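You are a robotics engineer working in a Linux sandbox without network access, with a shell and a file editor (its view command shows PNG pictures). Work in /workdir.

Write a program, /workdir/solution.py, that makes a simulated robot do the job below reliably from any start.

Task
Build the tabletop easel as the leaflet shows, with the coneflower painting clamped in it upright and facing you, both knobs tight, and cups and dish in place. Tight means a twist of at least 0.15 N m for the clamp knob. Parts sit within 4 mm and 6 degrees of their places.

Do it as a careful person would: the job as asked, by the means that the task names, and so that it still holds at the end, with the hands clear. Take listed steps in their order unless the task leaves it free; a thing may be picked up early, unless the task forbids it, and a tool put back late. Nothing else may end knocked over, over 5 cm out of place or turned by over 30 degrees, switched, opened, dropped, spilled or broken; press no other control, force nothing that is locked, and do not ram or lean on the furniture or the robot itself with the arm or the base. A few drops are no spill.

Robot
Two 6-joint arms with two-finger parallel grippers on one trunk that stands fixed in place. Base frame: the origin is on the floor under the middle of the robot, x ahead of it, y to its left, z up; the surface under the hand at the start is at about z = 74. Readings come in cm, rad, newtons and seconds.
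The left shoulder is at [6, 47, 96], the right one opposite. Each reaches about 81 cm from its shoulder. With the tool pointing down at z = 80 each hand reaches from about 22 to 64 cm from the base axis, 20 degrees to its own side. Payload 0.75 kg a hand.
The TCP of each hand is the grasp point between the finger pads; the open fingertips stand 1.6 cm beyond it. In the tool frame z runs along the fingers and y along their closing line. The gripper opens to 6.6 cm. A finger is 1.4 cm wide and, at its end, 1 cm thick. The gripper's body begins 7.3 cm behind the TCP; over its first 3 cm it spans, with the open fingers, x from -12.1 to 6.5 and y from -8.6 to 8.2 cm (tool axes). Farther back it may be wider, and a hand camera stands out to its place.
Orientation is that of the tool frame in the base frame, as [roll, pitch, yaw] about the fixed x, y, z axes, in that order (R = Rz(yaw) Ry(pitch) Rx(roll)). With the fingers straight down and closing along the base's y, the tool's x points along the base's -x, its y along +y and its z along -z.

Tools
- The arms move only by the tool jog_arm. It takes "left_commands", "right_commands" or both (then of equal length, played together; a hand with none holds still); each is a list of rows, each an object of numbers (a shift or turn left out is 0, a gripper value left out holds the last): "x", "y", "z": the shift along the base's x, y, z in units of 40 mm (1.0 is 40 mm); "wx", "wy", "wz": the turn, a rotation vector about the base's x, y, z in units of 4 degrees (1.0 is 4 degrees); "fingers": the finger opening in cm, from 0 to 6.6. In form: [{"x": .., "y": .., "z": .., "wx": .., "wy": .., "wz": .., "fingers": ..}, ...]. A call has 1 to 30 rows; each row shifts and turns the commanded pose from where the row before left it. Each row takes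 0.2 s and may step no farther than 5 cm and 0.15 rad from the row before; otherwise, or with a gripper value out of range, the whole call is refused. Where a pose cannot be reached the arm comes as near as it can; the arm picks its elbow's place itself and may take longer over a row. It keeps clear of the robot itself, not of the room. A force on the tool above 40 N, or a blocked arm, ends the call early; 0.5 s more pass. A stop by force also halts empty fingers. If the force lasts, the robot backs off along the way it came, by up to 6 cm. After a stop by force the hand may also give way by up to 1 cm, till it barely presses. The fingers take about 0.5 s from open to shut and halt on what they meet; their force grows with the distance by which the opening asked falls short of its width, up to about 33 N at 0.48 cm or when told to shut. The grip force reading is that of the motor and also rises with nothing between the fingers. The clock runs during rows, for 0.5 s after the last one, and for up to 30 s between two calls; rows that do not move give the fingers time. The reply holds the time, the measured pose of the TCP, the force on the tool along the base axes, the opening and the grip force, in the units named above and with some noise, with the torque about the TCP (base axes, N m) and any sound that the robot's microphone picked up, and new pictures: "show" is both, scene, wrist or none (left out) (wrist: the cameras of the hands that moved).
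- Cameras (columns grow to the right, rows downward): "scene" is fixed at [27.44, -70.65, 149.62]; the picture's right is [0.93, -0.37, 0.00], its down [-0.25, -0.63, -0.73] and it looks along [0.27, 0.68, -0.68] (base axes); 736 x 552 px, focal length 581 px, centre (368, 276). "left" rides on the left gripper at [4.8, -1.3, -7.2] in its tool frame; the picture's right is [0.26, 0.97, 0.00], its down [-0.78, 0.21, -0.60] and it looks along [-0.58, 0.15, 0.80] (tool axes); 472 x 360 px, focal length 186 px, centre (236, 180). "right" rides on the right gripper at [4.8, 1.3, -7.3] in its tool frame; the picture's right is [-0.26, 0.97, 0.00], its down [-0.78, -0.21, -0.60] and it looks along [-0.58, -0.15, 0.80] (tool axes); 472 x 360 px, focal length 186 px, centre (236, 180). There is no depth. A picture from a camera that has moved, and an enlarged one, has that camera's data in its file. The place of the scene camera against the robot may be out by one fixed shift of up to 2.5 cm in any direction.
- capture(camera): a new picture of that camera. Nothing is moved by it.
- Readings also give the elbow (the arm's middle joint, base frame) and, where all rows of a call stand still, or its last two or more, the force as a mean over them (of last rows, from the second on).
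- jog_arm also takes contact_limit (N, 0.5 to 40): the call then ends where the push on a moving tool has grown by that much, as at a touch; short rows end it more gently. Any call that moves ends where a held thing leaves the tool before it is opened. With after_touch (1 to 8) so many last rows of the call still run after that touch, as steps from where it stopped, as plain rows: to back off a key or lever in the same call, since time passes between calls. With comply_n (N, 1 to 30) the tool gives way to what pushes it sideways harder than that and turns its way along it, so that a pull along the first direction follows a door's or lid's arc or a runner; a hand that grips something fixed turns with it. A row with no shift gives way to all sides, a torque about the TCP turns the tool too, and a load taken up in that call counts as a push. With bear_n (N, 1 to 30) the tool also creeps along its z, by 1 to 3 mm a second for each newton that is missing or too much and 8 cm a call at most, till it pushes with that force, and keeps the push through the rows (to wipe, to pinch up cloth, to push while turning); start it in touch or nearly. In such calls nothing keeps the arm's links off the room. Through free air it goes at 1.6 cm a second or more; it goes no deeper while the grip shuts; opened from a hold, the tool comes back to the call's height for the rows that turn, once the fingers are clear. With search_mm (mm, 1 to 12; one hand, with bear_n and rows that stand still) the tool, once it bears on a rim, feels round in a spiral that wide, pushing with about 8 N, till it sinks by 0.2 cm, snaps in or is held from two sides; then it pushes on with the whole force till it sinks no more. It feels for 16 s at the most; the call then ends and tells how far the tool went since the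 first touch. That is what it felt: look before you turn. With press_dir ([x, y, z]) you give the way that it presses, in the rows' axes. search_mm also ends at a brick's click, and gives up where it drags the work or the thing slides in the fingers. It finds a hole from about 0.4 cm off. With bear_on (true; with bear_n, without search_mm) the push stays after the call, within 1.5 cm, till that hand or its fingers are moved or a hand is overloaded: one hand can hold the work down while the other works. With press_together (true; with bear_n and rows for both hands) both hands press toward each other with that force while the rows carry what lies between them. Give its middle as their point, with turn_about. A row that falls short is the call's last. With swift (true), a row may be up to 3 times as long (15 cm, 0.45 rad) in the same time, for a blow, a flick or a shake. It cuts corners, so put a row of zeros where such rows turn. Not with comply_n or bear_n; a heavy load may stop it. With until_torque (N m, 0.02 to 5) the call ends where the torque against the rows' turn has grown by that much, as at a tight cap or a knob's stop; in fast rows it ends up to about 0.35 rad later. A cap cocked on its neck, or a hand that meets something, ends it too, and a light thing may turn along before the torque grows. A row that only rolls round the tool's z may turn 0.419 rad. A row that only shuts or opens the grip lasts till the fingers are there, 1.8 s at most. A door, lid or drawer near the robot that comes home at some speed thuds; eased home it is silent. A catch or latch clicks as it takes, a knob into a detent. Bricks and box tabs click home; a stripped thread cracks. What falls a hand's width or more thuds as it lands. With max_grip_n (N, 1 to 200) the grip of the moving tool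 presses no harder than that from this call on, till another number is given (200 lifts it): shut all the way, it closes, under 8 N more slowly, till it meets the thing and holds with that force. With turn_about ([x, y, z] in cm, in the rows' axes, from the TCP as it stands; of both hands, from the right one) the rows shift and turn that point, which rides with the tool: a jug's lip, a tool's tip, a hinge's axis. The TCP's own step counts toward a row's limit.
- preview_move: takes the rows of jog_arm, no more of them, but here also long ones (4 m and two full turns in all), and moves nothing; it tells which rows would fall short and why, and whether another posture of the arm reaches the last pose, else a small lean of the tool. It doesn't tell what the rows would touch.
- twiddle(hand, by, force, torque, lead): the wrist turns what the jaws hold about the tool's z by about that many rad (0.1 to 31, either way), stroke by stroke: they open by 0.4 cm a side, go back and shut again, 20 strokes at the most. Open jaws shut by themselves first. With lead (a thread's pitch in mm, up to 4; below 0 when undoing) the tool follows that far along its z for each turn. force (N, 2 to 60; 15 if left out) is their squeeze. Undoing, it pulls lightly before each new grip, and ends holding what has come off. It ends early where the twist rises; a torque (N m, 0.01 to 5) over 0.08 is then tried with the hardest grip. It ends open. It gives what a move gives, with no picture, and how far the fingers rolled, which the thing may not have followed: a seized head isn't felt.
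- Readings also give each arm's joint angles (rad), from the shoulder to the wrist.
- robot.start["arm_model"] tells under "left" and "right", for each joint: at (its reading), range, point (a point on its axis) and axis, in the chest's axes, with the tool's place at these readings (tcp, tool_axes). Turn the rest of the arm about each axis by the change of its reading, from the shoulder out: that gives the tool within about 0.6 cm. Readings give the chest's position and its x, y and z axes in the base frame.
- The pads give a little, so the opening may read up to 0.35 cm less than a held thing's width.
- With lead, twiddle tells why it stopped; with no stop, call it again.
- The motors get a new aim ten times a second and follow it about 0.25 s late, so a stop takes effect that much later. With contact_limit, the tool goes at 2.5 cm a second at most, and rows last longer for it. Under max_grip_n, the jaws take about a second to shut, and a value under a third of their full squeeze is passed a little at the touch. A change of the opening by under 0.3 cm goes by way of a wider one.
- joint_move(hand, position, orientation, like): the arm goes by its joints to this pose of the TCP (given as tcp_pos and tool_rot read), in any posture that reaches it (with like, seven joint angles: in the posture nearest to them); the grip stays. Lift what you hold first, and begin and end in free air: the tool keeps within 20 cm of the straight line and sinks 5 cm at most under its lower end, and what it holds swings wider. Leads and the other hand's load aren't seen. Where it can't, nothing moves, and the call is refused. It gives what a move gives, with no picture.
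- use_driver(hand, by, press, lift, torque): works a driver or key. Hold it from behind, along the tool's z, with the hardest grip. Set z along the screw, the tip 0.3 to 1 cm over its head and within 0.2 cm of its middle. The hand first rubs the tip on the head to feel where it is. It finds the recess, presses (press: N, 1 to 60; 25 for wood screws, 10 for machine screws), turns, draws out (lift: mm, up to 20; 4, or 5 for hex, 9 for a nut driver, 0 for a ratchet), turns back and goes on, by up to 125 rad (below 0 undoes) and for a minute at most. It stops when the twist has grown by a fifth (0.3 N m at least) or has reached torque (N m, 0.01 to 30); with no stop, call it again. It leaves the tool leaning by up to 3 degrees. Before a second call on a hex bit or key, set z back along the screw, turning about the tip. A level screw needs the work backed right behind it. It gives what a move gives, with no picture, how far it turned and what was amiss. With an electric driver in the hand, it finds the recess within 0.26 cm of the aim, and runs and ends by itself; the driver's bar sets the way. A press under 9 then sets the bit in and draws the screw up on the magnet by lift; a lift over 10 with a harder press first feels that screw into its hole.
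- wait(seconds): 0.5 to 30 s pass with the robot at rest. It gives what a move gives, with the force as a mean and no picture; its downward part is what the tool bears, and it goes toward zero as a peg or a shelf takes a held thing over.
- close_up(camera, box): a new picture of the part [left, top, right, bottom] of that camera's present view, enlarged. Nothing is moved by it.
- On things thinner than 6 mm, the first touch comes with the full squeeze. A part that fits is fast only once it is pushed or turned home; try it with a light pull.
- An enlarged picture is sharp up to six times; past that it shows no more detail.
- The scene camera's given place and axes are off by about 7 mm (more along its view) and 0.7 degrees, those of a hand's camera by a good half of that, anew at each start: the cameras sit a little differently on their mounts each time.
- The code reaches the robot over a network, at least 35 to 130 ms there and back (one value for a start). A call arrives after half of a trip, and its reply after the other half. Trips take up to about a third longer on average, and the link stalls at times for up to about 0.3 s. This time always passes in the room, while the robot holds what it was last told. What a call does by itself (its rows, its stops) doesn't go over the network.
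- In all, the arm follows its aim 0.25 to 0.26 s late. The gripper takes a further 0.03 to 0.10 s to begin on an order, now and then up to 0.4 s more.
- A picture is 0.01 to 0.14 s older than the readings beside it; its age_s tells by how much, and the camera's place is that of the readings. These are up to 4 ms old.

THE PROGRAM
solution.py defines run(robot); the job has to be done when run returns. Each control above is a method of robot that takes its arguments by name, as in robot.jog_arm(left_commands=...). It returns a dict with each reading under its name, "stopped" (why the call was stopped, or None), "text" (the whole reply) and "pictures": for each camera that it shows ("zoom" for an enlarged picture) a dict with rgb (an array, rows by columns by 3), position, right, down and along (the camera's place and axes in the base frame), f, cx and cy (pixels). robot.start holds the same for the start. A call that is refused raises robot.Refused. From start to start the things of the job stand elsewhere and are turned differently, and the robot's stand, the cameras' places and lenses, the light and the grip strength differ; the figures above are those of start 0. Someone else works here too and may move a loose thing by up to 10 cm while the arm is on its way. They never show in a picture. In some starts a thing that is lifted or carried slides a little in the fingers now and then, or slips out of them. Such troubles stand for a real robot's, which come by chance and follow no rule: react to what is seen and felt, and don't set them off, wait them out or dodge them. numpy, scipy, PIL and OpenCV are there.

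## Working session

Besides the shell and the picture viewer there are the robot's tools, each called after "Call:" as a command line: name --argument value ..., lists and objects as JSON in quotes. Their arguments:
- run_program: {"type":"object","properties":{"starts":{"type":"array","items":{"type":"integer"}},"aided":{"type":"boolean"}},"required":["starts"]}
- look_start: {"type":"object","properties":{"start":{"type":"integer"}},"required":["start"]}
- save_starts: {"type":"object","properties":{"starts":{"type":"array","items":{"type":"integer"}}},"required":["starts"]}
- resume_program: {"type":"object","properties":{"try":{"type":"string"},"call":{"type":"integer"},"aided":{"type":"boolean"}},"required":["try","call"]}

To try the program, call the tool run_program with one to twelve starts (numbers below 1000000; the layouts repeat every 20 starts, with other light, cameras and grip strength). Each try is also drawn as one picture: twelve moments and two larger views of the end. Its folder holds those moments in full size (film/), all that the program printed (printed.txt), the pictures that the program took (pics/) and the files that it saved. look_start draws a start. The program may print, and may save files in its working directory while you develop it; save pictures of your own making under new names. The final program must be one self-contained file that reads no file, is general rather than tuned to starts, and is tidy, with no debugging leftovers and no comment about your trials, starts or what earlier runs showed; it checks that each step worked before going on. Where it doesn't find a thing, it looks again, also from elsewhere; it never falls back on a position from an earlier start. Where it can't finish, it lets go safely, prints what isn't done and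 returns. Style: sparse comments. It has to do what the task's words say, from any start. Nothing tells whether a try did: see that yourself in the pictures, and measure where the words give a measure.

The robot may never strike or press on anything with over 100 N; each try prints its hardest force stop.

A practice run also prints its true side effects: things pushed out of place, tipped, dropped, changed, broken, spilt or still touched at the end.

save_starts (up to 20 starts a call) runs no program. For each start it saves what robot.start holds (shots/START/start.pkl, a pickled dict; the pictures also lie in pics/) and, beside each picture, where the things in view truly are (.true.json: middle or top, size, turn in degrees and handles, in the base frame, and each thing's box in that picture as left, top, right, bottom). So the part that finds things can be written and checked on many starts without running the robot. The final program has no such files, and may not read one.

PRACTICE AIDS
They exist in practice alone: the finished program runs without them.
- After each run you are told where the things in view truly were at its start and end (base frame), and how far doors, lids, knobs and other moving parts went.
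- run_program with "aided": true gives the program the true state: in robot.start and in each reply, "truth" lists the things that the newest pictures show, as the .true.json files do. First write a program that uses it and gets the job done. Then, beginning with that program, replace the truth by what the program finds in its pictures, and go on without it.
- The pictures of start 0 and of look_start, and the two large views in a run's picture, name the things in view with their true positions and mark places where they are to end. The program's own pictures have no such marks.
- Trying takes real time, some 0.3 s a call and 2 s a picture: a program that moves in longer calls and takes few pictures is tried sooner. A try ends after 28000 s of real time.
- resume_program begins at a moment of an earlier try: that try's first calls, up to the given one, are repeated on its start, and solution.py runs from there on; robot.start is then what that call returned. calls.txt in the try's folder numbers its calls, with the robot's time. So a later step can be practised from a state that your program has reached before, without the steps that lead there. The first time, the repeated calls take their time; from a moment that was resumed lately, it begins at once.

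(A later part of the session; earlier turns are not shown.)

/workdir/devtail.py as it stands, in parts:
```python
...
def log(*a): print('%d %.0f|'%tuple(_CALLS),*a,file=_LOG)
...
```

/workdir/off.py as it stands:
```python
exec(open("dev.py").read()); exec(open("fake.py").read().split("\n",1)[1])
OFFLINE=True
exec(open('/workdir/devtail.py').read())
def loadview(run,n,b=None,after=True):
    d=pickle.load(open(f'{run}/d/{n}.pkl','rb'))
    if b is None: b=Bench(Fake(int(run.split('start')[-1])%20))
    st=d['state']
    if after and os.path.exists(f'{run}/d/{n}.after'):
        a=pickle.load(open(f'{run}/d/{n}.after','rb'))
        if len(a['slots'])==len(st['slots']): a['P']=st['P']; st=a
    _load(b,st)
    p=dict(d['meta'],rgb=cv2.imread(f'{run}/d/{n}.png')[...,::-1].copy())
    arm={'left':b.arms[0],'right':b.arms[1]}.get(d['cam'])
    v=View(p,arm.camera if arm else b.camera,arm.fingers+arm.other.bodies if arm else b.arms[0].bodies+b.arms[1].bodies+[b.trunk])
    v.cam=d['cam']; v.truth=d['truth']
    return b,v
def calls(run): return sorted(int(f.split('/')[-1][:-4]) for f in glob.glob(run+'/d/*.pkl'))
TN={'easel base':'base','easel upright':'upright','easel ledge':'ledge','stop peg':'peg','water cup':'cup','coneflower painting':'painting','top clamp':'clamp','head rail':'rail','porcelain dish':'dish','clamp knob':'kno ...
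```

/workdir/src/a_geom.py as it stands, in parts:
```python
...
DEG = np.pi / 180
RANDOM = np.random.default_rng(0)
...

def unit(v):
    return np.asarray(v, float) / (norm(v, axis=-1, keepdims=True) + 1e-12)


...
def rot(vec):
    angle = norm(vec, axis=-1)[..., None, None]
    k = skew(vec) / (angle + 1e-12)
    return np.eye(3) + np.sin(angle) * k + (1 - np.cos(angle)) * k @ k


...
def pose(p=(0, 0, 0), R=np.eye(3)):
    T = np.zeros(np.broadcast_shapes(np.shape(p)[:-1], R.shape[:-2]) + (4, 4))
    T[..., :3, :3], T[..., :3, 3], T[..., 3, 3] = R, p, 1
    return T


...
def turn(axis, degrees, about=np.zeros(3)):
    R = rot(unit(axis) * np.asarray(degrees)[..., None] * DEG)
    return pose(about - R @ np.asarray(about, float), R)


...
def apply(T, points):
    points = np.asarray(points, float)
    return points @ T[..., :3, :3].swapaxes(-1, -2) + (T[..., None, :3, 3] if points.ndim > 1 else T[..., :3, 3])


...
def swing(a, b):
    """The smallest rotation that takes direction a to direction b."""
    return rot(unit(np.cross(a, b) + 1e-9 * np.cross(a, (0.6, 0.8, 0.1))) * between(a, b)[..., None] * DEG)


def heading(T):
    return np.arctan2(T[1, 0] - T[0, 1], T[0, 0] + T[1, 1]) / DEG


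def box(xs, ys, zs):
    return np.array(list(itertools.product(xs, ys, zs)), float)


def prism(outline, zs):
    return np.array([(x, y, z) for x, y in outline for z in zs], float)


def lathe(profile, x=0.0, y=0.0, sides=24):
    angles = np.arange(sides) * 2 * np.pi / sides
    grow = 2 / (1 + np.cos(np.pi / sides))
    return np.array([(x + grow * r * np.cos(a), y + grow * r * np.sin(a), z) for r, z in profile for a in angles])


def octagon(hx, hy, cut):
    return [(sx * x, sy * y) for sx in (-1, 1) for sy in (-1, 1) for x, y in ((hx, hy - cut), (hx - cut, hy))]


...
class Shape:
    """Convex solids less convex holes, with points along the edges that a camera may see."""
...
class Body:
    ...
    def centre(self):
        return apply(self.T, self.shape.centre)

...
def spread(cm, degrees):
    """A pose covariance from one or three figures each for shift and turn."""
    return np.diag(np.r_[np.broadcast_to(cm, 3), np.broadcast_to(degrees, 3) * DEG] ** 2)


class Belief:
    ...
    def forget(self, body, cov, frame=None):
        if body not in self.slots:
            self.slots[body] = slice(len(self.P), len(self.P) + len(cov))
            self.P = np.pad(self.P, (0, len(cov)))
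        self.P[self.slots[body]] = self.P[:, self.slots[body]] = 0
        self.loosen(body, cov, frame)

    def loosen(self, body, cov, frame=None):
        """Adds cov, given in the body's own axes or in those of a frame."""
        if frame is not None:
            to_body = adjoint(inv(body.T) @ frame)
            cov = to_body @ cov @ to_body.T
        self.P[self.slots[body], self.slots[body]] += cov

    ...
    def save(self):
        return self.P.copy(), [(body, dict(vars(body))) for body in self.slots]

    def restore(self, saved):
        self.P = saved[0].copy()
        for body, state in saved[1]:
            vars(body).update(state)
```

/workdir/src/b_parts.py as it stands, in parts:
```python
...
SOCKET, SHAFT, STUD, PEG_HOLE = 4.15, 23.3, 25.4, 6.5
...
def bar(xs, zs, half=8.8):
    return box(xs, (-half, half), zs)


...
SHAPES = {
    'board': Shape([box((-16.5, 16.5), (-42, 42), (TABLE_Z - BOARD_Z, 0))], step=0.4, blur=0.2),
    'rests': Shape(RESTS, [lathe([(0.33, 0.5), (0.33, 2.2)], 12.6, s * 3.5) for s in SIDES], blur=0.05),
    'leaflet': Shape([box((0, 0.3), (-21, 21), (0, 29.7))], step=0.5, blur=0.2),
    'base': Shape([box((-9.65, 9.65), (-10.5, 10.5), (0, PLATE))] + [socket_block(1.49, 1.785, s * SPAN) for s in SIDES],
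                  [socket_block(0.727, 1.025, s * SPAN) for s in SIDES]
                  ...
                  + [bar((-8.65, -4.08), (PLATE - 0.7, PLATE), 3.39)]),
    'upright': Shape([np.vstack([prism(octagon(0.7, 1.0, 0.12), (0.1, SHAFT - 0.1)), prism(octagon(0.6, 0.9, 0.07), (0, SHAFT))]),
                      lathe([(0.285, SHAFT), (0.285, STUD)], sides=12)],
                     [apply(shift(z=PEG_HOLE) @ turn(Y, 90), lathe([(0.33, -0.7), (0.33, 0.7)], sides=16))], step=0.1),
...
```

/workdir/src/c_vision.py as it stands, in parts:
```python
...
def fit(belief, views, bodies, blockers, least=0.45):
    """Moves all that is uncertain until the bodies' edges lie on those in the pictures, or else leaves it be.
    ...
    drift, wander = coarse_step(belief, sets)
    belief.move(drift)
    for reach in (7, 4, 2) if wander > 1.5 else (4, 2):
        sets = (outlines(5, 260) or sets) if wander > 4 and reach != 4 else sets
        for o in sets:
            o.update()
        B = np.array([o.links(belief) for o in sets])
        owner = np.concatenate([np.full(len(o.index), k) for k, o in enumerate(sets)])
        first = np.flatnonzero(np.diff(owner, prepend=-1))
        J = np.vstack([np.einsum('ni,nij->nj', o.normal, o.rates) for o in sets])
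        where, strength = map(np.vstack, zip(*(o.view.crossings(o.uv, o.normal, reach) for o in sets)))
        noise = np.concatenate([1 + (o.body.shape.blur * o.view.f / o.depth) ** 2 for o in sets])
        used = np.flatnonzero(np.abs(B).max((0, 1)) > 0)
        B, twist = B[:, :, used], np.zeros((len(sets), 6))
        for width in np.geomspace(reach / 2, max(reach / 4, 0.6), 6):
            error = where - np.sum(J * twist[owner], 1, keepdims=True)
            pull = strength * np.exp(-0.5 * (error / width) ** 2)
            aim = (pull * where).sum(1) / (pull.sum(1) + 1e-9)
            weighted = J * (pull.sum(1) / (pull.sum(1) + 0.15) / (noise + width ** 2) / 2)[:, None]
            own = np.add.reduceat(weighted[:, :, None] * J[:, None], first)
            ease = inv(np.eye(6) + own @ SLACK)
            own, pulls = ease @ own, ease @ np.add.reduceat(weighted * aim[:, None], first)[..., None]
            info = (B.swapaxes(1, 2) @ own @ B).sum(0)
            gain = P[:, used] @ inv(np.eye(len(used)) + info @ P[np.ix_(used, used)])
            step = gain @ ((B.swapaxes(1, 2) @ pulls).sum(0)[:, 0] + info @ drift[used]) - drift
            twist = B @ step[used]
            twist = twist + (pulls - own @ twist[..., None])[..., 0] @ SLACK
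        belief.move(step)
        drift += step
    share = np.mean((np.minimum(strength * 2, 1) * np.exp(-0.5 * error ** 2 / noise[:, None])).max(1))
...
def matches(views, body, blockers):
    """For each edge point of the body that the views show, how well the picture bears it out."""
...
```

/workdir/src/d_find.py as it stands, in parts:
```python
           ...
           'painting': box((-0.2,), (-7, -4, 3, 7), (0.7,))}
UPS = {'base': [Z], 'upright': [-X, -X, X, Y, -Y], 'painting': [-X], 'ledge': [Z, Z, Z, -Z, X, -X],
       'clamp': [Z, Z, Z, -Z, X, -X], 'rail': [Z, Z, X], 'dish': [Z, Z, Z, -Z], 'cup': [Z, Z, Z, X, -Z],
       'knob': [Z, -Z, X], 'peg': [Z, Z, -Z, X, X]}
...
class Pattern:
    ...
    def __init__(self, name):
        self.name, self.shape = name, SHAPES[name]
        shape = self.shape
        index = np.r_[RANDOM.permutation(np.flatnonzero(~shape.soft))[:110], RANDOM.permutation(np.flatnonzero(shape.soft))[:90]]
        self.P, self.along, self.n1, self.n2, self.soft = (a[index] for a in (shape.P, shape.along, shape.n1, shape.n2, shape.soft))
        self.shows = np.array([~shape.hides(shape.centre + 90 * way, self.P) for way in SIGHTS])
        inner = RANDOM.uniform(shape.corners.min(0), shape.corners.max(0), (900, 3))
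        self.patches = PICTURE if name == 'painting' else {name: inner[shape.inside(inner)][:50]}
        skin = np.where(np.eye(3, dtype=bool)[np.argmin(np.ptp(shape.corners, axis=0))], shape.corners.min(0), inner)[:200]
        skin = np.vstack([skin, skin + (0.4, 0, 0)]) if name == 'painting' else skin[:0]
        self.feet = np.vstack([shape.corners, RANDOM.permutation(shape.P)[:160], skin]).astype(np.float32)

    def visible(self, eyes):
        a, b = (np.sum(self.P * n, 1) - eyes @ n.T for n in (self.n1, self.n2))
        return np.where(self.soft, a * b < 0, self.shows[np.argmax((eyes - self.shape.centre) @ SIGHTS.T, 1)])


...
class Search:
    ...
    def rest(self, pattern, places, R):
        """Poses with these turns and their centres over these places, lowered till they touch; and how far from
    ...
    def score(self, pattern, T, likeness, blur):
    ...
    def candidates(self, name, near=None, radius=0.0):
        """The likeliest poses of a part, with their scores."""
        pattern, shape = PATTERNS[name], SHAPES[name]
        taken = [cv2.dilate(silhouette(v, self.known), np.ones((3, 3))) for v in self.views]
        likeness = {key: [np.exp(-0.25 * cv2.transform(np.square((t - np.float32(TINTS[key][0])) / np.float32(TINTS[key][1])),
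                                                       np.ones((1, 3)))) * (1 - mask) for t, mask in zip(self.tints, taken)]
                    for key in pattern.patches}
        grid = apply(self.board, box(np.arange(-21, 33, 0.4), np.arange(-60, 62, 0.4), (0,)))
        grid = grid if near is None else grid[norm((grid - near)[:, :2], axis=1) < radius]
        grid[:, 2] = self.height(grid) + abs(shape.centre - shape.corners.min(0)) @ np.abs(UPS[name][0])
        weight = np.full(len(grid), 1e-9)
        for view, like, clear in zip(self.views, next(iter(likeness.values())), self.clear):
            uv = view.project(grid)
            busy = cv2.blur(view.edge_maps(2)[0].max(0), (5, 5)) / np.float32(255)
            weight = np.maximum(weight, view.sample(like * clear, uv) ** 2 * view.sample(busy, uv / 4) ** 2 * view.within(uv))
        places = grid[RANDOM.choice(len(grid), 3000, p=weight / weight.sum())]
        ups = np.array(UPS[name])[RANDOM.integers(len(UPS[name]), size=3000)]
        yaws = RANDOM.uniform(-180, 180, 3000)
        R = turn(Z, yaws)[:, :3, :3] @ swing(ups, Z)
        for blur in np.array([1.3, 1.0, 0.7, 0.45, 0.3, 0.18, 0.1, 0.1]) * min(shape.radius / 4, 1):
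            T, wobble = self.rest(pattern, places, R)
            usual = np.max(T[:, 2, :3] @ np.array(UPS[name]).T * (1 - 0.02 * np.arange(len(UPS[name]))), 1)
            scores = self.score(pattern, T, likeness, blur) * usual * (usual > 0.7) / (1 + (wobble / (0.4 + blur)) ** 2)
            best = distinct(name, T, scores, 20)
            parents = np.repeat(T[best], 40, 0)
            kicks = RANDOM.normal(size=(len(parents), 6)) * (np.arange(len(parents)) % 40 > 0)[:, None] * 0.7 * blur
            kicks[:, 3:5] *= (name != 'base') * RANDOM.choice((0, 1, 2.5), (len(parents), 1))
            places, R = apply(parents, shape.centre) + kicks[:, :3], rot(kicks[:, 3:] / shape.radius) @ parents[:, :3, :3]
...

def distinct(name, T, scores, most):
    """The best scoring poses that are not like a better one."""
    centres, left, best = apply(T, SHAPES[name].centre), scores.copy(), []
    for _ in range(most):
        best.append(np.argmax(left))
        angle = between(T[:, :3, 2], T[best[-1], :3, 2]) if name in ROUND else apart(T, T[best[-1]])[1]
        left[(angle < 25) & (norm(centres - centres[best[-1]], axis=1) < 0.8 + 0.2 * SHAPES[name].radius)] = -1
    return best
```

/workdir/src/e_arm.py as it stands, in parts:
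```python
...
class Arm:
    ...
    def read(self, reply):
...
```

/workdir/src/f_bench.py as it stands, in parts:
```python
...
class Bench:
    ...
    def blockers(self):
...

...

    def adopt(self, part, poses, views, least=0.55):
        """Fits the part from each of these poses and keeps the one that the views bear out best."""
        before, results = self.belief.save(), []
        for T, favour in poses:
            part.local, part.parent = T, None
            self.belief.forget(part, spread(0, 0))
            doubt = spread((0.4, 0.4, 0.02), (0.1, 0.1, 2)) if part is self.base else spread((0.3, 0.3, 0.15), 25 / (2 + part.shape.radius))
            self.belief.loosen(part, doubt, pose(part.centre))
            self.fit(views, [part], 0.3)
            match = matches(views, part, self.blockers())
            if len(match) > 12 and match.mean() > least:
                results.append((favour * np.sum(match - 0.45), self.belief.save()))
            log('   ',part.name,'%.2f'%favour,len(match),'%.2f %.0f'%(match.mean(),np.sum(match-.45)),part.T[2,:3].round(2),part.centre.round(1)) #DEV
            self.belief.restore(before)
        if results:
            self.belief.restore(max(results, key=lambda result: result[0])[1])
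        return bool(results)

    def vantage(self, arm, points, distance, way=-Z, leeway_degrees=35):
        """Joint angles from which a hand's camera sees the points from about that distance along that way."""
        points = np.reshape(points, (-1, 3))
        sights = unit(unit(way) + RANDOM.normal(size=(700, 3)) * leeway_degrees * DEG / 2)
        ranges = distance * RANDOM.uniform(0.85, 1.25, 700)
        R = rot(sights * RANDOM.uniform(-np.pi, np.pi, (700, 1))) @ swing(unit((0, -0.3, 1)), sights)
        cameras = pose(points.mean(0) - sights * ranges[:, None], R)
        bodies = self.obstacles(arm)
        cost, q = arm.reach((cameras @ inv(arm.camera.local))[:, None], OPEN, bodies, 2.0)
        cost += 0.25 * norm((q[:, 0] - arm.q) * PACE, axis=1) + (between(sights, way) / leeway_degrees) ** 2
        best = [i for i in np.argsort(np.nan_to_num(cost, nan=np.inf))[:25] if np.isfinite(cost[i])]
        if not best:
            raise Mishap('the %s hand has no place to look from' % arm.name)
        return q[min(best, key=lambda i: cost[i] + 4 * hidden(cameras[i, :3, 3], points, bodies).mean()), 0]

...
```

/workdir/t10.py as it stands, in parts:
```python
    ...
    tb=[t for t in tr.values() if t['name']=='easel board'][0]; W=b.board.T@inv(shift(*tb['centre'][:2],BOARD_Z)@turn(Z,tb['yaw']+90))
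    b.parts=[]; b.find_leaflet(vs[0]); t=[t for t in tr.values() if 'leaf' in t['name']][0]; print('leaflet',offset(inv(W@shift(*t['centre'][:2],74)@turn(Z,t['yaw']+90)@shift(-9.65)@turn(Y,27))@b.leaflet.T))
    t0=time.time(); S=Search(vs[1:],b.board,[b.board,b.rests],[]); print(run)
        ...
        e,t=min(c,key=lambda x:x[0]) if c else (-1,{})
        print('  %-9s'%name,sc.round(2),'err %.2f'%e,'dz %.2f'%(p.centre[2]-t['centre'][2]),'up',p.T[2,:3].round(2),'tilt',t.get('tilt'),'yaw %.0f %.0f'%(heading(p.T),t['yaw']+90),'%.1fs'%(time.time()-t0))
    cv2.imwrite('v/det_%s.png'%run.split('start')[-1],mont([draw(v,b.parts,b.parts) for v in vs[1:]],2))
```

```bash
cd /workdir; python - <<'E'
p='/workdir/src/b_parts.py'; s=open(p).read()
s=s.replace("""Shape([np.vstack([prism(octagon(0.7, 1.0, 0.12), (0.1, SHAFT - 0.1)), prism(octagon(0.6, 0.9, 0.07), (0, SHAFT))]),
                      lathe([(0.285, SHAFT), (0.285, STUD)], sides=12)],""","""Shape([bar((-0.69, 0.69), (0, SHAFT), 0.99), lathe([(0.285, SHAFT), (0.285, STUD)], sides=12)],""")
open(p,'w').write(s)
p='/workdir/src/f_bench.py'; s=open(p).read()
a=s.index("    def adopt("); b=s.index("    def vantage(")
s=s[:a]+'''    def unsettle(self, part, cm):
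        """Allows for the part having stirred by about that much."""
        half = np.ptp(part.shape.corners, axis=0) / 2
        arms = np.sqrt(half @ half - half ** 2)
        if part is self.base:
            self.belief.loosen(part, spread((cm, cm, 0.003), np.array((0.01, 0.01, 6 * cm))), part.T @ pose(part.shape.centre))
        else:
            self.belief.loosen(part, spread(0.7 * cm, cm / arms / DEG), part.T @ pose(part.shape.centre))

    def adopt(self, part, poses, views, least=0.58):
        """Fits the part from each of these poses, then turned over, and keeps what the views bear out best."""
        before, results = self.belief.save(), []

        def weigh(T, favour):
            part.local, part.parent = T, None
            self.belief.forget(part, spread(0.03, 0.1))
            self.unsettle(part, 0.25)
            self.fit(views, [part], 0.3)
            match = matches(views, part, self.blockers())
            log('   ',part.name,'%.2f'%favour,len(match),'%.2f %.0f'%(match.mean(),np.sum(match-.45)),part.T[2,:3].round(2),part.centre.round(1)) #DEV
            if len(match) > 12:
                results.append((favour * np.sum(match - 0.45), match.mean(), part.T, self.belief.save()))
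            self.belief.restore(before)

        for T, favour in poses:
            weigh(T, favour)
        if results and max(results)[1] > least - 0.1:
            for flip in FLIPS.get(part.name, ()):
                T = max(results[:len(poses)])[2] @ flip
                weigh(T, poses[0][1] * (1 if T[2, :3] @ UPS[part.name][0] > -0.5 else 0.8))
        if results and max(results)[1] > least:
            self.belief.restore(max(results)[3])
            return True
        return False

'''+s[b:]
open(p,'w').write(s)
p='/workdir/src/d_find.py'; s=open(p).read()
s=s.replace("'upright': [-X, -X, X, Y, -Y]","'upright': [-X, -X, Y]")
s=s.replace("KIT = [","""FLIPS = {name: [turn(axis, 180, SHAPES[name].centre) for axis in axes]
         for name, axes in (('clamp', (X, Y, Z)), ('ledge', (Z,)), ('knob', (X,)), ('cup', (X,)), ('dish', (X,)))}
KIT = [""")
open(p,'w').write(s)
E
sed -i 's/max(results)/max(results, key=first)/g; s/max(results\[:len(poses)\])/max(results[:len(poses)], key=first)/' src/f_bench.py
python - <<'E'
p='/workdir/src/a_geom.py'; s=open(p).read()
s=s.replace("def unit(v):","def first(row):\n    return row[0]\n\n\ndef unit(v):")
open(p,'w').write(s)
p='/workdir/src/c_vision.py'; s=open(p).read()
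s=s.replace("first = np.flatnonzero","starts = np.flatnonzero").replace("J[:, None], first)","J[:, None], starts)").replace("aim[:, None], first)","aim[:, None], starts)")
open(p,'w').write(s)
E
(python t10.py runs/011_start{14,1,8,13} > v/o1.txt & python t10.py runs/011_start{0,10,17} > v/o.txt; wait); cat v/o1.txt v/o.txt | grep -v '|' | cut -c1-120
```

```text
leaflet [1.46 0.7  0.74 0.   0.02 0.  ]
runs/011_start14
  base      [0.37 0.18 0.14 0.13] err 0.13 dz -0.12 up [0. 0. 1.] tilt 0 yaw -0 0 2.3s
  upright   [0.45 0.42 0.29 0.28] err 0.03 dz 0.14 up [-1.    0.03 -0.  ] tilt 90 yaw 2 0 3.7s
  upright   [0.38 0.29 0.26 0.24] err 0.03 dz 0.12 up [-1.    0.02  0.  ] tilt 90 yaw 1 0 5.7s
  painting  [0.49 0.23 0.21 0.16] err 0.08 dz -0.05 up [-0.99  0.12  0.01] tilt 7 yaw -168 185 7.8s
  clamp     [0.37 0.31 0.31 0.29] err 0.17 dz -0.24 up [0.   0.02 1.  ] tilt 0 yaw 0 0 9.8s
  ledge     [0.46 0.39 0.39 0.37] err 0.11 dz 0.03 up [ 0. -0.  1.] tilt 0 yaw 155 155 11.0s
  rail      [0.37 0.37 0.27 0.25] err 0.10 dz 0.07 up [-0.01 -0.    1.  ] tilt 0 yaw 177 177 12.3s
  dish      [0.41 0.39 0.38 0.34] err 0.15 dz 0.06 up [0.07 0.   1.  ] tilt 0 yaw -34 147 13.5s
  cup       [0.34 0.34 0.34 0.21] err 0.01 dz 0.02 up [0.02 0.04 1.  ] tilt 0 yaw 179 169 14.5s
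  cup       [0.23 0.22 0.22 0.21] err 0.92 dz -1.03 up [ 0.16 -0.43  0.89] tilt 25 yaw -109 167 15.5s
  knob      [0.4  0.34 0.33 0.33] err 0.03 dz 0.05 up [ 0.01 -0.02  1.  ] tilt 0 yaw 76 -67 16.7s
  knob      [0.34 0.33 0.32 0.3 ] err 0.04 dz 0.18 up [0.99 0.14 0.  ] tilt 90 yaw 167 -3 18.0s
  peg       [0.32 0.28 0.18 0.17] err 0.07 dz 0.04 up [-0.02 -0.01  1.  ] tilt 0 yaw 164 160 19.0s
  peg       [0.32 0.21 0.17 0.15] err 0.08 dz 0.01 up [-0.02 -0.02  1.  ] tilt 0 yaw 178 -85 19.9s
leaflet [ 1.82  0.16  0.96  0.01  0.03 -0.01]
runs/011_start1
  base      [0.45 0.21 0.16 0.16] err 0.14 dz -0.11 up [ 0. -0.  1.] tilt 0 yaw 0 -1 1.7s
  MISSING upright
  MISSING upright
  painting  [0.32 0.24 0.16 0.15] err 0.20 dz 0.12 up [-1.  0.  0.] tilt 0 yaw -72 -73 6.3s
  clamp     [0.4  0.3  0.29 0.29] err 0.20 dz 0.12 up [-0.22  0.    0.98] tilt 12 yaw 68 67 7.7s
  ledge     [0.41 0.31 0.26 0.25] err 0.18 dz -0.06 up [-0.  0.  1.] tilt 0 yaw 178 178 8.6s
  rail      [0.27 0.25 0.14 0.13] err 0.11 dz 0.02 up [-0.02 -0.    1.  ] tilt 0 yaw -175 5 9.4s
  dish      [0.35 0.32 0.28 0.27] err 0.17 dz -0.06 up [-0.04 -0.16  0.99] tilt 10 yaw -80 99 10.5s
  cup       [0.37 0.35 0.28 0.27] err 0.89 dz 0.18 up [0.32 0.12 0.94] tilt 0 yaw -29 121 11.5s
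  cup       [0.37 0.28 0.26 0.25] err 0.27 dz -0.01 up [-0.   -0.01  1.  ] tilt 0 yaw 14 27 12.4s
  knob      [0.4  0.33 0.32 0.3 ] err 0.15 dz -0.00 up [-0.03  0.03  1.  ] tilt 0 yaw -30 238 13.7s
  knob      [0.34 0.27 0.26 0.26] err 0.14 dz 0.11 up [-0.01  0.05  1.  ] tilt 0 yaw 39 159 15.3s
  peg       [0.35 0.26 0.25 0.24] err 0.12 dz 0.09 up [-0.03 -0.01  1.  ] tilt 0 yaw 136 132 16.1s
  peg       [0.24 0.21 0.15 0.13] err 0.14 dz 0.08 up [ 0.03 -0.01  1.  ] tilt 0 yaw -33 24 16.8s
leaflet [ 1.39  0.81  0.71 -0.    0.03  0.  ]
runs/011_start8
  base      [0.33 0.21 0.18 0.18] err 0.28 dz -0.12 up [0. 0. 1.] tilt 0 yaw -0 0 1.7s
  upright   [0.37 0.3  0.3  0.3 ] err 0.31 dz -0.17 up [-1.    0.02  0.01] tilt 90 yaw 0 0 3.6s
  upright   [0.33 0.28 0.28 0.23] err 0.43 dz -0.37 up [-1.    0.03  0.07] tilt 90 yaw -2 0 5.2s
  painting  [0.54 0.22 0.19 0.18] err 0.19 dz -0.08 up [-1.    0.1  -0.03] tilt 6 yaw 167 162 7.0s
  clamp     [0.5  0.45 0.39 0.37] err 0.14 dz 0.14 up [-0.33 -0.    0.94] tilt 12 yaw 164 164 8.3s
  ledge     [0.37 0.36 0.3  0.3 ] err 0.08 dz -0.01 up [-0.    0.01  1.  ] tilt 0 yaw 10 10 9.3s
  rail      [0.46 0.43 0.36 0.32] err 0.10 dz 0.00 up [0.02 0.   1.  ] tilt 0 yaw 123 -56 10.2s
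  dish      [0.41 0.4  0.3  0.29] err 0.08 dz 0.01 up [0.06 0.01 1.  ] tilt 0 yaw 140 139 11.2s
  cup       [0.33 0.33 0.31 0.27] err 0.08 dz -0.10 up [-0.02 -0.05  1.  ] tilt 0 yaw 45 119 12.2s
  cup       [0.23 0.23 0.23 0.23] err 0.83 dz 0.63 up [-0.35 -0.36  0.86] tilt 29 yaw 42 264 13.2s
  knob      [0.47 0.43 0.36 0.34] err 0.06 dz 0.00 up [0.02 0.03 1.  ] tilt 0 yaw -169 250 14.3s
  knob      [0.47 0.36 0.35 0.33] err 0.09 dz 0.06 up [ 0.01 -0.03  1.  ] tilt 0 yaw -77 207 15.5s
  peg       [0.4  0.38 0.37 0.25] err 0.03 dz 0.07 up [-0.02 -0.02  1.  ] tilt 0 yaw -155 162 17.0s
  peg       [0.37 0.34 0.19 0.19] err 0.08 dz 0.06 up [-0.04 -0.    1.  ] tilt 0 yaw -109 42 18.3s
leaflet [ 0.99 -0.01  0.51 -0.02  0.01  0.03]
runs/011_start13
  base      [0.42 0.17 0.13 0.13] err 0.09 dz -0.12 up [0. 0. 1.] tilt 0 yaw -0 0 2.5s
  upright   [0.45 0.4  0.35 0.34] err 0.09 dz -0.10 up [-1.   -0.01 -0.01] tilt 90 yaw -0 0 5.1s
  upright   [0.47 0.36 0.33 0.29] err 0.40 dz -0.28 up [-0.96  0.27  0.04] tilt 90 yaw 15 0 7.4s
  painting  [0.61 0.3  0.18 0.16] err 0.09 dz -0.01 up [-1.    0.    0.01] tilt 0 yaw 0 0 10.1s
  clamp     [0.46 0.38 0.29 0.28] err 0.09 dz 0.03 up [0.16 0.   0.99] tilt 11 yaw 14 14 11.8s
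  ledge     [0.38 0.37 0.34 0.3 ] err 0.03 dz 0.04 up [-0.03  0.01  1.  ] tilt 0 yaw -178 182 13.3s
  rail      [0.39 0.39 0.3  0.3 ] err 0.06 dz 0.22 up [-0.03 -0.02  1.  ] tilt 0 yaw -180 0 14.6s
  dish      [0.45 0.44 0.4  0.38] err 0.04 dz 0.09 up [ 0.01 -0.04  1.  ] tilt 0 yaw 142 -38 16.0s
  cup       [0.47 0.39 0.35 0.35] err 0.06 dz 0.02 up [0.   0.01 1.  ] tilt 0 yaw -118 84 17.2s
  cup       [0.39 0.3  0.28 0.24] err 0.10 dz 0.01 up [0. 0. 1.] tilt 0 yaw -145 36 18.0s
  knob      [0.39 0.33 0.33 0.32] err 0.14 dz 0.01 up [-0.01  0.    1.  ] tilt 0 yaw 26 97 18.9s
  knob      [0.35 0.33 0.31 0.31] err 0.14 dz 0.11 up [1.   0.01 0.06] tilt 90 yaw 177 179 20.0s
  peg       [0.31 0.23 0.18 0.17] err 0.16 dz -0.01 up [-0.02 -0.03  1.  ] tilt 0 yaw -172 -12 20.8s
  MISSING peg
leaflet [ 1.56  1.14  0.81 -0.    0.02  0.01]
runs/011_start0
  base      [0.42 0.2  0.17 0.16] err 0.20 dz -0.09 up [0. 0. 1.] tilt 0 yaw -0 0 2.0s
  upright   [0.34 0.27 0.27 0.24] err 0.14 dz 0.13 up [-1.    0.01  0.03] tilt 90 yaw -1 0 4.1s
  upright   [0.34 0.23 0.23 0.21] err 0.13 dz 0.14 up [-1.    0.01  0.01] tilt 90 yaw 0 0 5.9s
  painting  [0.6  0.21 0.19 0.18] err 0.02 dz -0.01 up [-1. -0.  0.] tilt 0 yaw -0 0 8.0s
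  clamp     [0.35 0.35 0.34 0.2 ] err 0.04 dz -0.13 up [-0.   -0.03  1.  ] tilt 2 yaw 9 9 9.2s
  ledge     [0.44 0.36 0.31 0.3 ] err 0.08 dz 0.15 up [-0.01  0.    1.  ] tilt 0 yaw -0 0 10.5s
  rail      [0.4  0.34 0.33 0.23] err 0.25 dz 0.03 up [ 0.14 -0.    0.99] tilt 0 yaw -39 141 12.1s
  dish      [0.44 0.43 0.43 0.25] err 0.09 dz -0.13 up [-0.01 -0.    1.  ] tilt 0 yaw -78 102 13.9s
  cup       [0.36 0.33 0.33 0.3 ] err 0.15 dz -0.01 up [ 0.46 -0.23  0.86] tilt 30 yaw -150 131 15.6s
  cup       [0.36 0.35 0.23 0.22] err 0.16 dz 0.00 up [-0.06  0.04  1.  ] tilt 0 yaw 122 181 16.9s
  knob      [0.49 0.43 0.39 0.36] err 0.07 dz 0.07 up [ 0.03 -0.04  1.  ] tilt 0 yaw -62 77 18.8s
  knob      [0.41 0.32 0.31 0.31] err 0.08 dz 0.02 up [-0.04  0.02  1.  ] tilt 0 yaw 100 129 20.4s
  peg       [0.33 0.25 0.2  0.19] err 0.04 dz 0.05 up [-0.01  0.03  1.  ] tilt 0 yaw -53 143 22.0s
  peg       [0.18 0.15 0.12 0.12] err 0.15 dz -0.01 up [0.92 0.15 0.35] tilt 90 yaw 5 -3 23.3s
leaflet [ 1.71  1.41  0.88  0.    0.02 -0.01]
runs/011_start10
  MISSING base
  upright   [0.43 0.38 0.31 0.28] err 0.03 dz 0.13 up [-1.    0.04 -0.  ] tilt 90 yaw 2 0 4.7s
  upright   [0.39 0.28 0.21 0.19] err 0.45 dz -0.17 up [-1.    0.02  0.02] tilt 90 yaw -0 0 6.6s
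  painting  [0.6  0.31 0.28 0.2 ] err 0.23 dz 0.00 up [-1.  0. -0.] tilt 0 yaw 0 0 8.6s
  clamp     [0.28 0.26 0.26 0.23] err 0.34 dz 0.30 up [-0.01  0.    1.  ] tilt 0 yaw 0 0 10.4s
  MISSING ledge
  rail      [0.35 0.3  0.29 0.26] err 24.73 dz 0.68 up [ 0.98 -0.02 -0.19] tilt 0 yaw -178 -78 14.0s
  dish      [0.45 0.44 0.41 0.25] err 0.17 dz -0.06 up [-0.03 -0.    1.  ] tilt 0 yaw 163 164 15.1s
  cup       [0.37 0.34 0.32 0.31] err 0.17 dz -0.03 up [-0.48  0.11  0.87] tilt 29 yaw 15 211 16.4s
  cup       [0.35 0.33 0.25 0.24] err 0.22 dz -0.05 up [-0.03  0.04  1.  ] tilt 0 yaw 125 45 17.7s
  knob      [0.48 0.42 0.35 0.34] err 0.12 dz 0.04 up [-0.01 -0.01  1.  ] tilt 0 yaw 21 -64 19.3s
  knob      [0.41 0.31 0.29 0.28] err 0.12 dz 0.03 up [-0.   -0.01  1.  ] tilt 0 yaw -176 -79 20.8s
  peg       [0.41 0.38 0.16 0.16] err 0.08 dz 0.05 up [0.03 0.05 1.  ] tilt 0 yaw 17 162 22.2s
  peg       [0.35 0.14 0.13 0.13] err 0.08 dz 0.08 up [-0.05  0.01  1.  ] tilt 0 yaw -70 203 23.1s
leaflet [ 0.98 -0.41  0.5  -0.01  0.01  0.02]
runs/011_start17
  base      [0.44 0.17 0.17 0.16] err 0.06 dz -0.12 up [0. 0. 1.] tilt 0 yaw 0 0 1.6s
  upright   [0.35 0.35 0.29 0.25] err 0.11 dz 0.09 up [-1.    0.05 -0.02] tilt 90 yaw 3 0 3.1s
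  upright   [0.37 0.29 0.22 0.21] err 0.21 dz -0.37 up [-1.   -0.04 -0.01] tilt 90 yaw -2 0 4.7s
  painting  [0.51 0.32 0.18 0.16] err 0.22 dz 0.04 up [-1.   -0.06 -0.07] tilt 6 yaw 45 49 6.6s
  clamp     [0.33 0.3  0.3  0.3 ] err 0.11 dz -0.07 up [0.21 0.   0.98] tilt 0 yaw 0 0 8.7s
  ledge     [0.33 0.33 0.29 0.28] err 0.19 dz 0.20 up [-0.01  0.    1.  ] tilt 0 yaw 0 0 10.8s
  rail      [0.37 0.37 0.31 0.27] err 0.16 dz -0.01 up [-0.04 -0.01  1.  ] tilt 0 yaw 151 -29 12.4s
  dish      [0.51 0.49 0.47 0.46] err 0.42 dz -0.78 up [0.08 0.04 1.  ] tilt 8 yaw 128 -53 14.5s
  cup       [0.42 0.39 0.37 0.35] err 0.16 dz -0.04 up [-0.01  0.    1.  ] tilt 0 yaw -145 265 16.4s
  cup       [0.36 0.34 0.33 0.29] err 0.82 dz 0.40 up [0.28 0.28 0.92] tilt 0 yaw -9 174 18.2s
  knob      [0.47 0.42 0.39 0.36] err 0.14 dz -0.02 up [0.08 0.03 1.  ] tilt 0 yaw -41 202 19.9s
  knob      [0.48 0.43 0.41 0.41] err 0.23 dz 0.02 up [0.01 0.01 1.  ] tilt 0 yaw -47 266 21.7s
  peg       [0.33 0.23 0.22 0.22] err 0.19 dz 0.01 up [ 0.06 -0.11  0.99] tilt 0 yaw 115 248 23.0s
  peg       [0.34 0.26 0.19 0.16] err 0.15 dz 0.06 up [-0.06 -0.    1.  ] tilt 0 yaw 141 210 24.3s/workdir/src/f_bench.py:109: RuntimeWarning: Mean of empty slice.
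  log('   ',part.name,'%.2f'%favour,len(match),'%.2f %.0f'%(match.mean(),np.sum(match-.45)),part.T[2,:3].round(2),part.centre.round(1)) #DEV
numpy/_core/_methods.py:144: RuntimeWarning: invalid value encountered in scalar divide
  ret = ret.dtype.type(ret / rcount)
```

```bash
cd /workdir; grep -B4 MISSING v/o1.txt v/o.txt | cut -c1-130; grep -B8 'err 0.8[0-9]\|err 0.9' v/o1.txt v/o.txt | cut -c1-130; python - <<'E'
import cv2
a=cv2.imread('v/det_1.png'); b=cv2.imread('v/det_10.png')
import numpy as np
cv2.imwrite('v/a.png',np.vstack([a[552:],b[:552]]))
E
```

```text
v/o1.txt-0 0|     upright 0.32 873 0.58 112 [-0.36  0.93 -0.02] [47.7  9.1 77.1]
v/o1.txt-0 0|     upright 0.31 1088 0.56 116 [-0.93 -0.35  0.02] [48.2 13.5 76.1]
v/o1.txt-0 0|     upright 0.26 741 0.54 70 [-0.32  0.95 -0.01] [47.8 14.  76.9]
v/o1.txt-0 0|     upright 0.26 760 0.50 41 [ 0.32  0.95 -0.  ] [45.6 14.  76.8]
v/o1.txt:  MISSING upright
v/o1.txt-0 0|     upright 0.35 1105 0.55 113 [-0.94 -0.35  0.02] [48.2 13.5 76.1]
v/o1.txt-0 0|     upright 0.26 773 0.52 52 [ 0.32  0.95 -0.01] [45.6 14.  76.8]
v/o1.txt-0 0|     upright 0.25 765 0.48 25 [-0.32  0.95  0.  ] [45.6 13.8 76.3]
v/o1.txt:  MISSING upright
--
v/o1.txt-0 0|     peg 0.13 0 nan 0 [ 0.3   0.33 -0.89] [81.7 33.8 75.8]
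v/o1.txt-0 0|     peg 0.12 0 nan 0 [ 0.17 -0.14 -0.98] [81.9 33.9 75.8]
v/o1.txt-0 0|     peg 0.10 0 nan 0 [ 0.03  0.05 -1.  ] [82.  14.9 75.8]
v/o1.txt-0 0|     peg 0.10 0 nan 0 [0.94 0.27 0.23] [81.4 33.3 74.6]
v/o1.txt:  MISSING peg
--
v/o.txt-0 0|     base 0.20 3079 0.24 -642 [0. 0. 1.] [40.7 -1.3 78.2]
v/o.txt-0 0|     base 0.16 3177 0.20 -810 [-0. -0.  1.] [39.   0.3 78.2]
v/o.txt-0 0|     base 0.15 3104 0.16 -910 [-0. -0.  1.] [44.8 -2.2 78.2]
v/o.txt-0 0|     base 0.15 3102 0.17 -868 [-0. -0.  1.] [37.4  1.3 78.2]
v/o.txt:  MISSING base
--
v/o.txt-0 0|     ledge 0.37 907 0.45 -4 [-1.    0.01 -0.1 ] [ 31.5 -24.1  77.9]
v/o.txt-0 0|     ledge 0.30 2929 0.32 -373 [-0.01  0.    1.  ] [41.5  4.9 76.5]
v/o.txt-0 0|     ledge 0.29 3051 0.37 -247 [0.12 0.02 0.99] [44.2  1.5 76.6]
v/o.txt-0 0|     ledge 0.28 2164 0.36 -187 [-0.27  0.01  0.96] [43.1 -5.3 76.2]
v/o.txt:  MISSING ledge
v/o1.txt-0 0|     cup 0.34 391 0.73 109 [0.02 0.04 1.  ] [52.2 31.3 76.9]
v/o1.txt-0 0|     cup 0.27 202 0.78 66 [-0.03  0.   -1.  ] [52.2 31.4 76.9]
v/o1.txt-  cup       [0.34 0.34 0.34 0.21] err 0.01 dz 0.02 up [0.02 0.04 1.  ] tilt 0 yaw 179 169 14.5s
v/o1.txt-0 0|     cup 0.23 149 0.32 -19 [ 1.   -0.   -0.04] [27.3 -0.1 76.1]
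v/o1.txt-0 0|     cup 0.22 125 0.69 30 [-0.11  0.19 -0.98] [65.5 20.  75.6]
v/o1.txt-0 0|     cup 0.22 225 0.25 -46 [-0.14 -0.49  0.86] [69.2 23.7 76.5]
v/o1.txt-0 0|     cup 0.21 243 0.53 21 [ 0.95  0.12 -0.28] [68.7 21.6 76.4]
v/o1.txt-0 0|     cup 0.23 219 0.76 68 [ 0.16 -0.43  0.89] [65.6 20.  75.5]
v/o1.txt:  cup       [0.23 0.22 0.22 0.21] err 0.92 dz -1.03 up [ 0.16 -0.43  0.89] tilt 25 yaw -109 167 15.5s
--
v/o1.txt-0 0|     dish 0.27 414 0.83 158 [0.03 0.15 0.99] [ 69.7 -12.2  74.4]
v/o1.txt-0 0|     dish 0.28 174 0.75 51 [-0.01  0.19 -0.98] [ 69.1 -11.6  75.5]
v/o1.txt-  dish      [0.35 0.32 0.28 0.27] err 0.17 dz -0.06 up [-0.04 -0.16  0.99] tilt 10 yaw -80 99 10.5s
v/o1.txt-0 0|     cup 0.37 246 0.70 61 [0.32 0.12 0.94] [53.2 40.  76. ]
v/o1.txt-0 0|     cup 0.35 175 0.77 57 [-0.01  0.01  1.  ] [66.2 35.3 77. ]
v/o1.txt-0 0|     cup 0.28 245 0.67 54 [0.36 0.07 0.93] [53.1 40.  76.2]
v/o1.txt-0 0|     cup 0.27 108 0.42 -3 [ 0.12 -0.09 -0.99] [53.6 40.  76.2]
v/o1.txt-0 0|     cup 0.29 107 0.55 11 [ 0.43 -0.16 -0.89] [53.1 40.  75.9]
v/o1.txt:  cup       [0.37 0.35 0.28 0.27] err 0.89 dz 0.18 up [0.32 0.12 0.94] tilt 0 yaw -29 121 11.5s
--
v/o1.txt-0 0|     cup 0.27 174 0.83 66 [ 0.03 -0.04 -1.  ] [33.9 39.2 76.9]
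v/o1.txt-0 0|     cup 0.27 164 0.84 63 [-0.03  0.04 -1.  ] [33.9 39.2 76.9]
v/o1.txt-  cup       [0.33 0.33 0.31 0.27] err 0.08 dz -0.10 up [-0.02 -0.05  1.  ] tilt 0 yaw 45 119 12.2s
v/o1.txt-0 0|     cup 0.23 100 0.66 21 [ 0.03 -0.33 -0.94] [58.6 41.7 76.6]
v/o1.txt-0 0|     cup 0.23 74 0.36 -7 [-0.1   0.04 -0.99] [59.2 43.1 75.8]
v/o1.txt-0 0|     cup 0.23 139 0.84 55 [-0.35 -0.36  0.86] [58.3 41.3 77.1]
v/o1.txt-0 0|     cup 0.23 97 0.58 13 [ 0.98 -0.16  0.13] [58.6 41.4 77. ]
v/o1.txt-0 0|     cup 0.19 98 0.83 37 [-0.35  0.35 -0.87] [58.3 41.3 77.2]
v/o1.txt:  cup       [0.23 0.23 0.23 0.23] err 0.83 dz 0.63 up [-0.35 -0.36  0.86] tilt 29 yaw 42 264 13.2s
--
v/o.txt-0 0|     cup 0.35 101 0.78 33 [-0.06  0.06 -1.  ] [58.6 39.1 76.9]
v/o.txt-0 0|     cup 0.34 179 0.71 47 [-0.02 -0.05 -1.  ] [59.9 25.1 76.8]
v/o.txt-  cup       [0.42 0.39 0.37 0.35] err 0.16 dz -0.04 up [-0.01  0.    1.  ] tilt 0 yaw -145 265 16.4s
v/o.txt-0 0|     cup 0.36 350 0.61 55 [0.28 0.28 0.92] [59.1 39.6 77.3]
v/o.txt-0 0|     cup 0.34 103 0.75 30 [-0.07  0.05 -1.  ] [58.6 39.1 76.9]
v/o.txt-0 0|     cup 0.33 168 0.40 -9 [ 0.06  0.1  -0.99] [60.  39.9 77.1]
v/o.txt-0 0|     cup 0.29 344 0.62 58 [0.28 0.26 0.92] [59.1 39.5 77.2]
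v/o.txt-0 0|     cup 0.29 154 0.47 3 [ 0.34 -0.24 -0.91] [59.  39.5 77.2]
v/o.txt:  cup       [0.36 0.34 0.33 0.29] err 0.82 dz 0.40 up [0.28 0.28 0.92] tilt 0 yaw -9 174 18.2s
```

View /workdir/v/a.png

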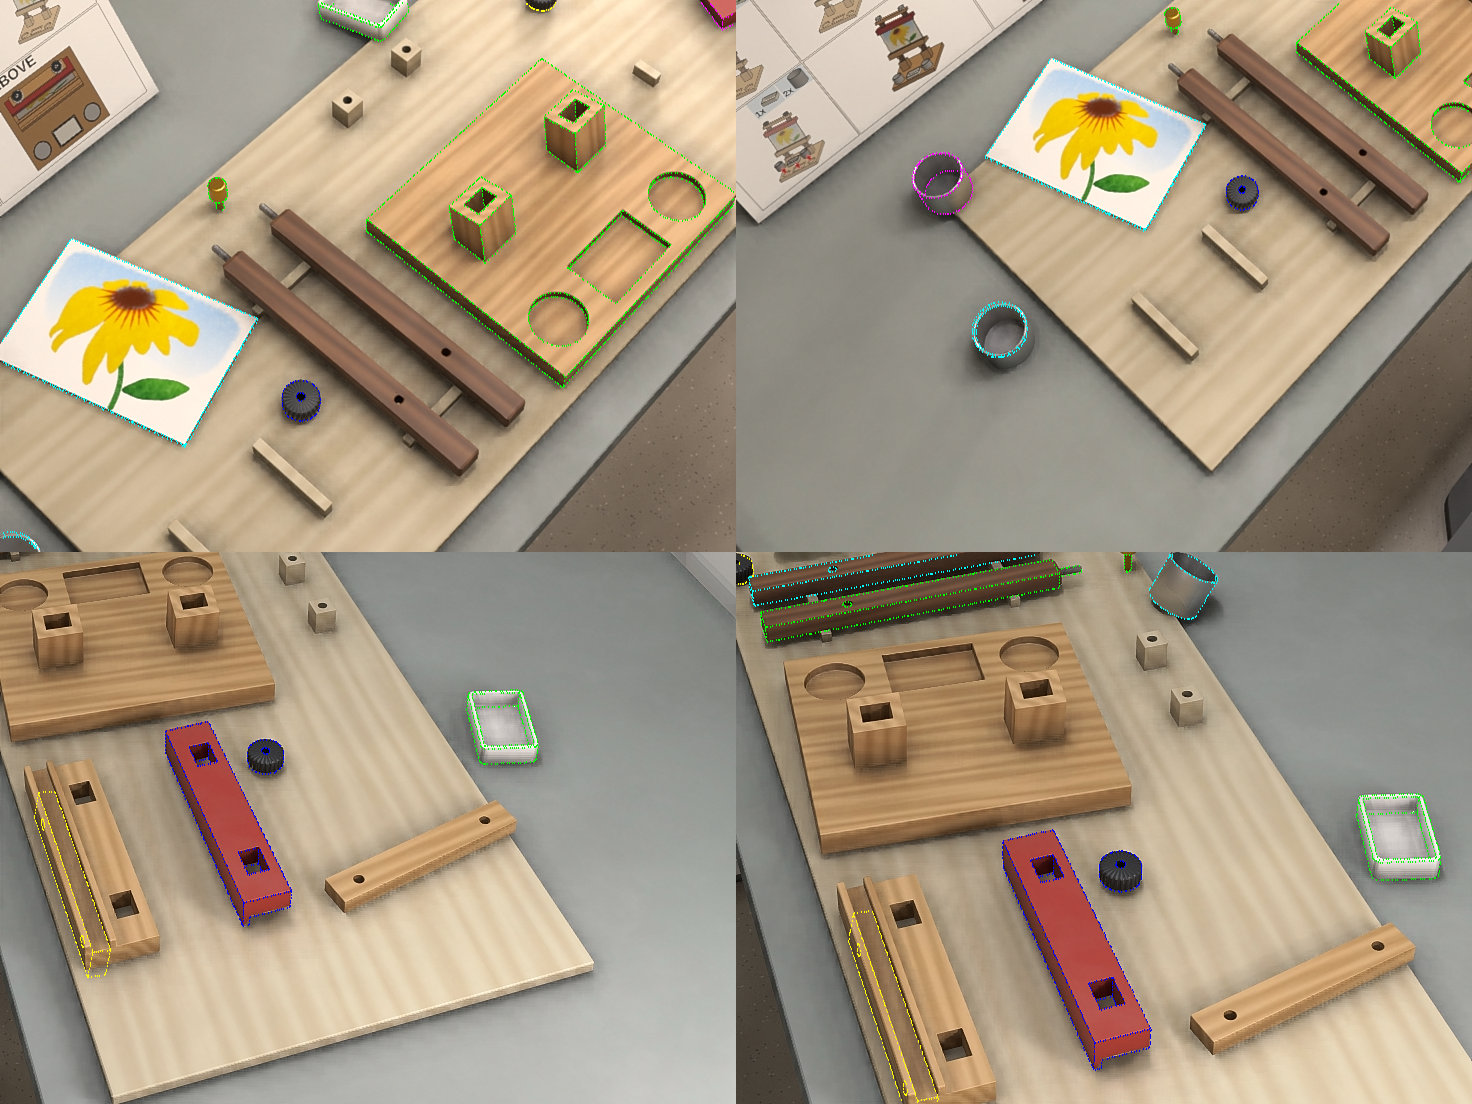

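```bash
cd /workdir; python - <<'E'
p='/workdir/src/d_find.py'; s=open(p).read()
a=s.index("        skin = np.where"); b=s.index("    def visible")
s=s[:a]+'''        feet = shape.P[~shape.soft]
        feet = feet[np.unique(feet // min(0.6, shape.radius / 4), axis=0, return_index=True)[1]]
        extra = {'base': feet[:0], 'painting': box((-0.2, 0.2), np.arange(-8, 8, 0.9), np.arange(0, 11, 0.9))}.get(name, feet)
        self.feet = np.vstack([shape.corners, extra]).astype(np.float32)

'''+s[b:]
a=s.index("        for blur in np.array"); b=s.index("def distinct")
s=s[:a]+'''        ups, fan = np.array(UPS[name]), np.arange(800) % 40
        for blur in np.geomspace(shape.radius / 4, 0.06, 7 + int(shape.radius / 4)):
            T, wobble = self.rest(pattern, places, R)
            usual = np.max(T[:, 2, :3] @ ups.T * (1 - 0.03 * np.arange(len(ups))), 1)
            scores = self.score(pattern, T, likeness, blur) * usual * (usual > 0.7) / (1 + (wobble / (0.25 + blur)) ** 2)
            best = distinct(name, T, scores, 20)
            parents = np.repeat(T[best], 40, 0)
            R, kicks = parents[:, :3, :3], RANDOM.normal(size=(800, 6)) * (fan[:, None] > 1) * 0.8 * blur
            level = swing(apply(pose(R=R), ups[np.argmax(R[:, 2] @ ups.T, 1)][:, None])[:, 0], Z) @ R
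            kicks[:, 3:5] *= (name != 'base') * RANDOM.choice((0, 1, 2.5), (800, 1)) * (fan[:, None] % 3 != 1)
            R = rot(kicks[:, 3:] / shape.radius) @ np.where(fan[:, None, None] % 3 == 1, level, R)
            places = apply(parents, shape.centre) + kicks[:, :3]
        return T[best[:4]], scores[best[:4]]


'''+s[b:]
s=s.replace("grid = apply(self.board, box(np.arange(-21, 33, 0.4)","grid = apply(self.board, box(np.arange(-21, 30, 0.4)")
open(p,'w').write(s)
s=open('t10.py').read()
s=s.replace("        print('  %-9s'%name,","        if e>.3 or abs(p.centre[2]-t['centre'][2])>.25 or name in ('clamp','ledge','base','painting') and abs((heading(p.T)-t['yaw']-90+180)%360-180)>8 or abs(abs(np.arccos(np.clip(p.T[2,2] if name!='painting' else -p.T[2,0],-1,1))/DEG)-t['tilt'])>7: print('  %-9s'%name,")
s=s.replace("print('leaflet',","0 and print('leaflet',").replace("    cv2.imwrite","    print('  time %.0f'%(time.time()-t0)); cv2.imwrite")
open('t10.py','w').write(s)
E
(python t10.py runs/011_start{14,1,8,13} > v/o1.txt & python t10.py runs/011_start{0,10,17} > v/o.txt; wait) 2>/dev/null; cat v/o1.txt v/o.txt | grep -v '|' | cut -c1-120
```

```text
runs/011_start14
  cup       [0.21 0.18 0.18 0.18] err 0.86 dz -0.96 up [0.45 0.1  0.89] tilt 25 yaw 170 167 15.5s
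  knob      [0.31 0.29 0.29 0.27] err 0.10 dz 0.25 up [ 1.   -0.09  0.01] tilt 90 yaw -179 -3 17.2s
  time 19
runs/011_start1
  MISSING upright
  time 21
runs/011_start8
  upright   [0.39 0.35 0.33 0.33] err 5.21 dz 0.31 up [-0.17  0.98 -0.07] tilt 90 yaw 84 0 8.2s
  clamp     [0.47 0.37 0.34 0.33] err 0.17 dz 0.27 up [-0.21  0.    0.98] tilt 12 yaw 164 164 12.5s
  time 25
runs/011_start13
  MISSING peg
  time 26
runs/011_start0
  rail      [0.43 0.42 0.28 0.23] err 0.25 dz 0.04 up [ 0.14 -0.    0.99] tilt 0 yaw -39 141 18.5s
  MISSING cup
  MISSING peg
  time 28
runs/011_start10
  base      [0.44 0.2  0.16 0.16] err 0.31 dz -0.08 up [-0. -0.  1.] tilt 0 yaw -95 266 2.9s
  clamp     [0.32 0.3  0.26 0.25] err 0.47 dz 0.44 up [-0.01  0.    1.  ] tilt 0 yaw 0 0 15.4s
  MISSING cup
  time 29
runs/011_start17
  clamp     [0.32 0.3  0.29 0.29] err 0.24 dz 0.33 up [0.01 0.02 1.  ] tilt 0 yaw 0 0 10.6s
  dish      [0.53 0.51 0.44 0.41] err 0.38 dz -0.69 up [-0.09 -0.05  0.99] tilt 8 yaw -52 -53 15.7s
  peg       [0.27 0.22 0.13 0.13] err 0.17 dz 0.01 up [ 0.01 -0.12  0.99] tilt 0 yaw 141 248 22.1s
  time 22
```

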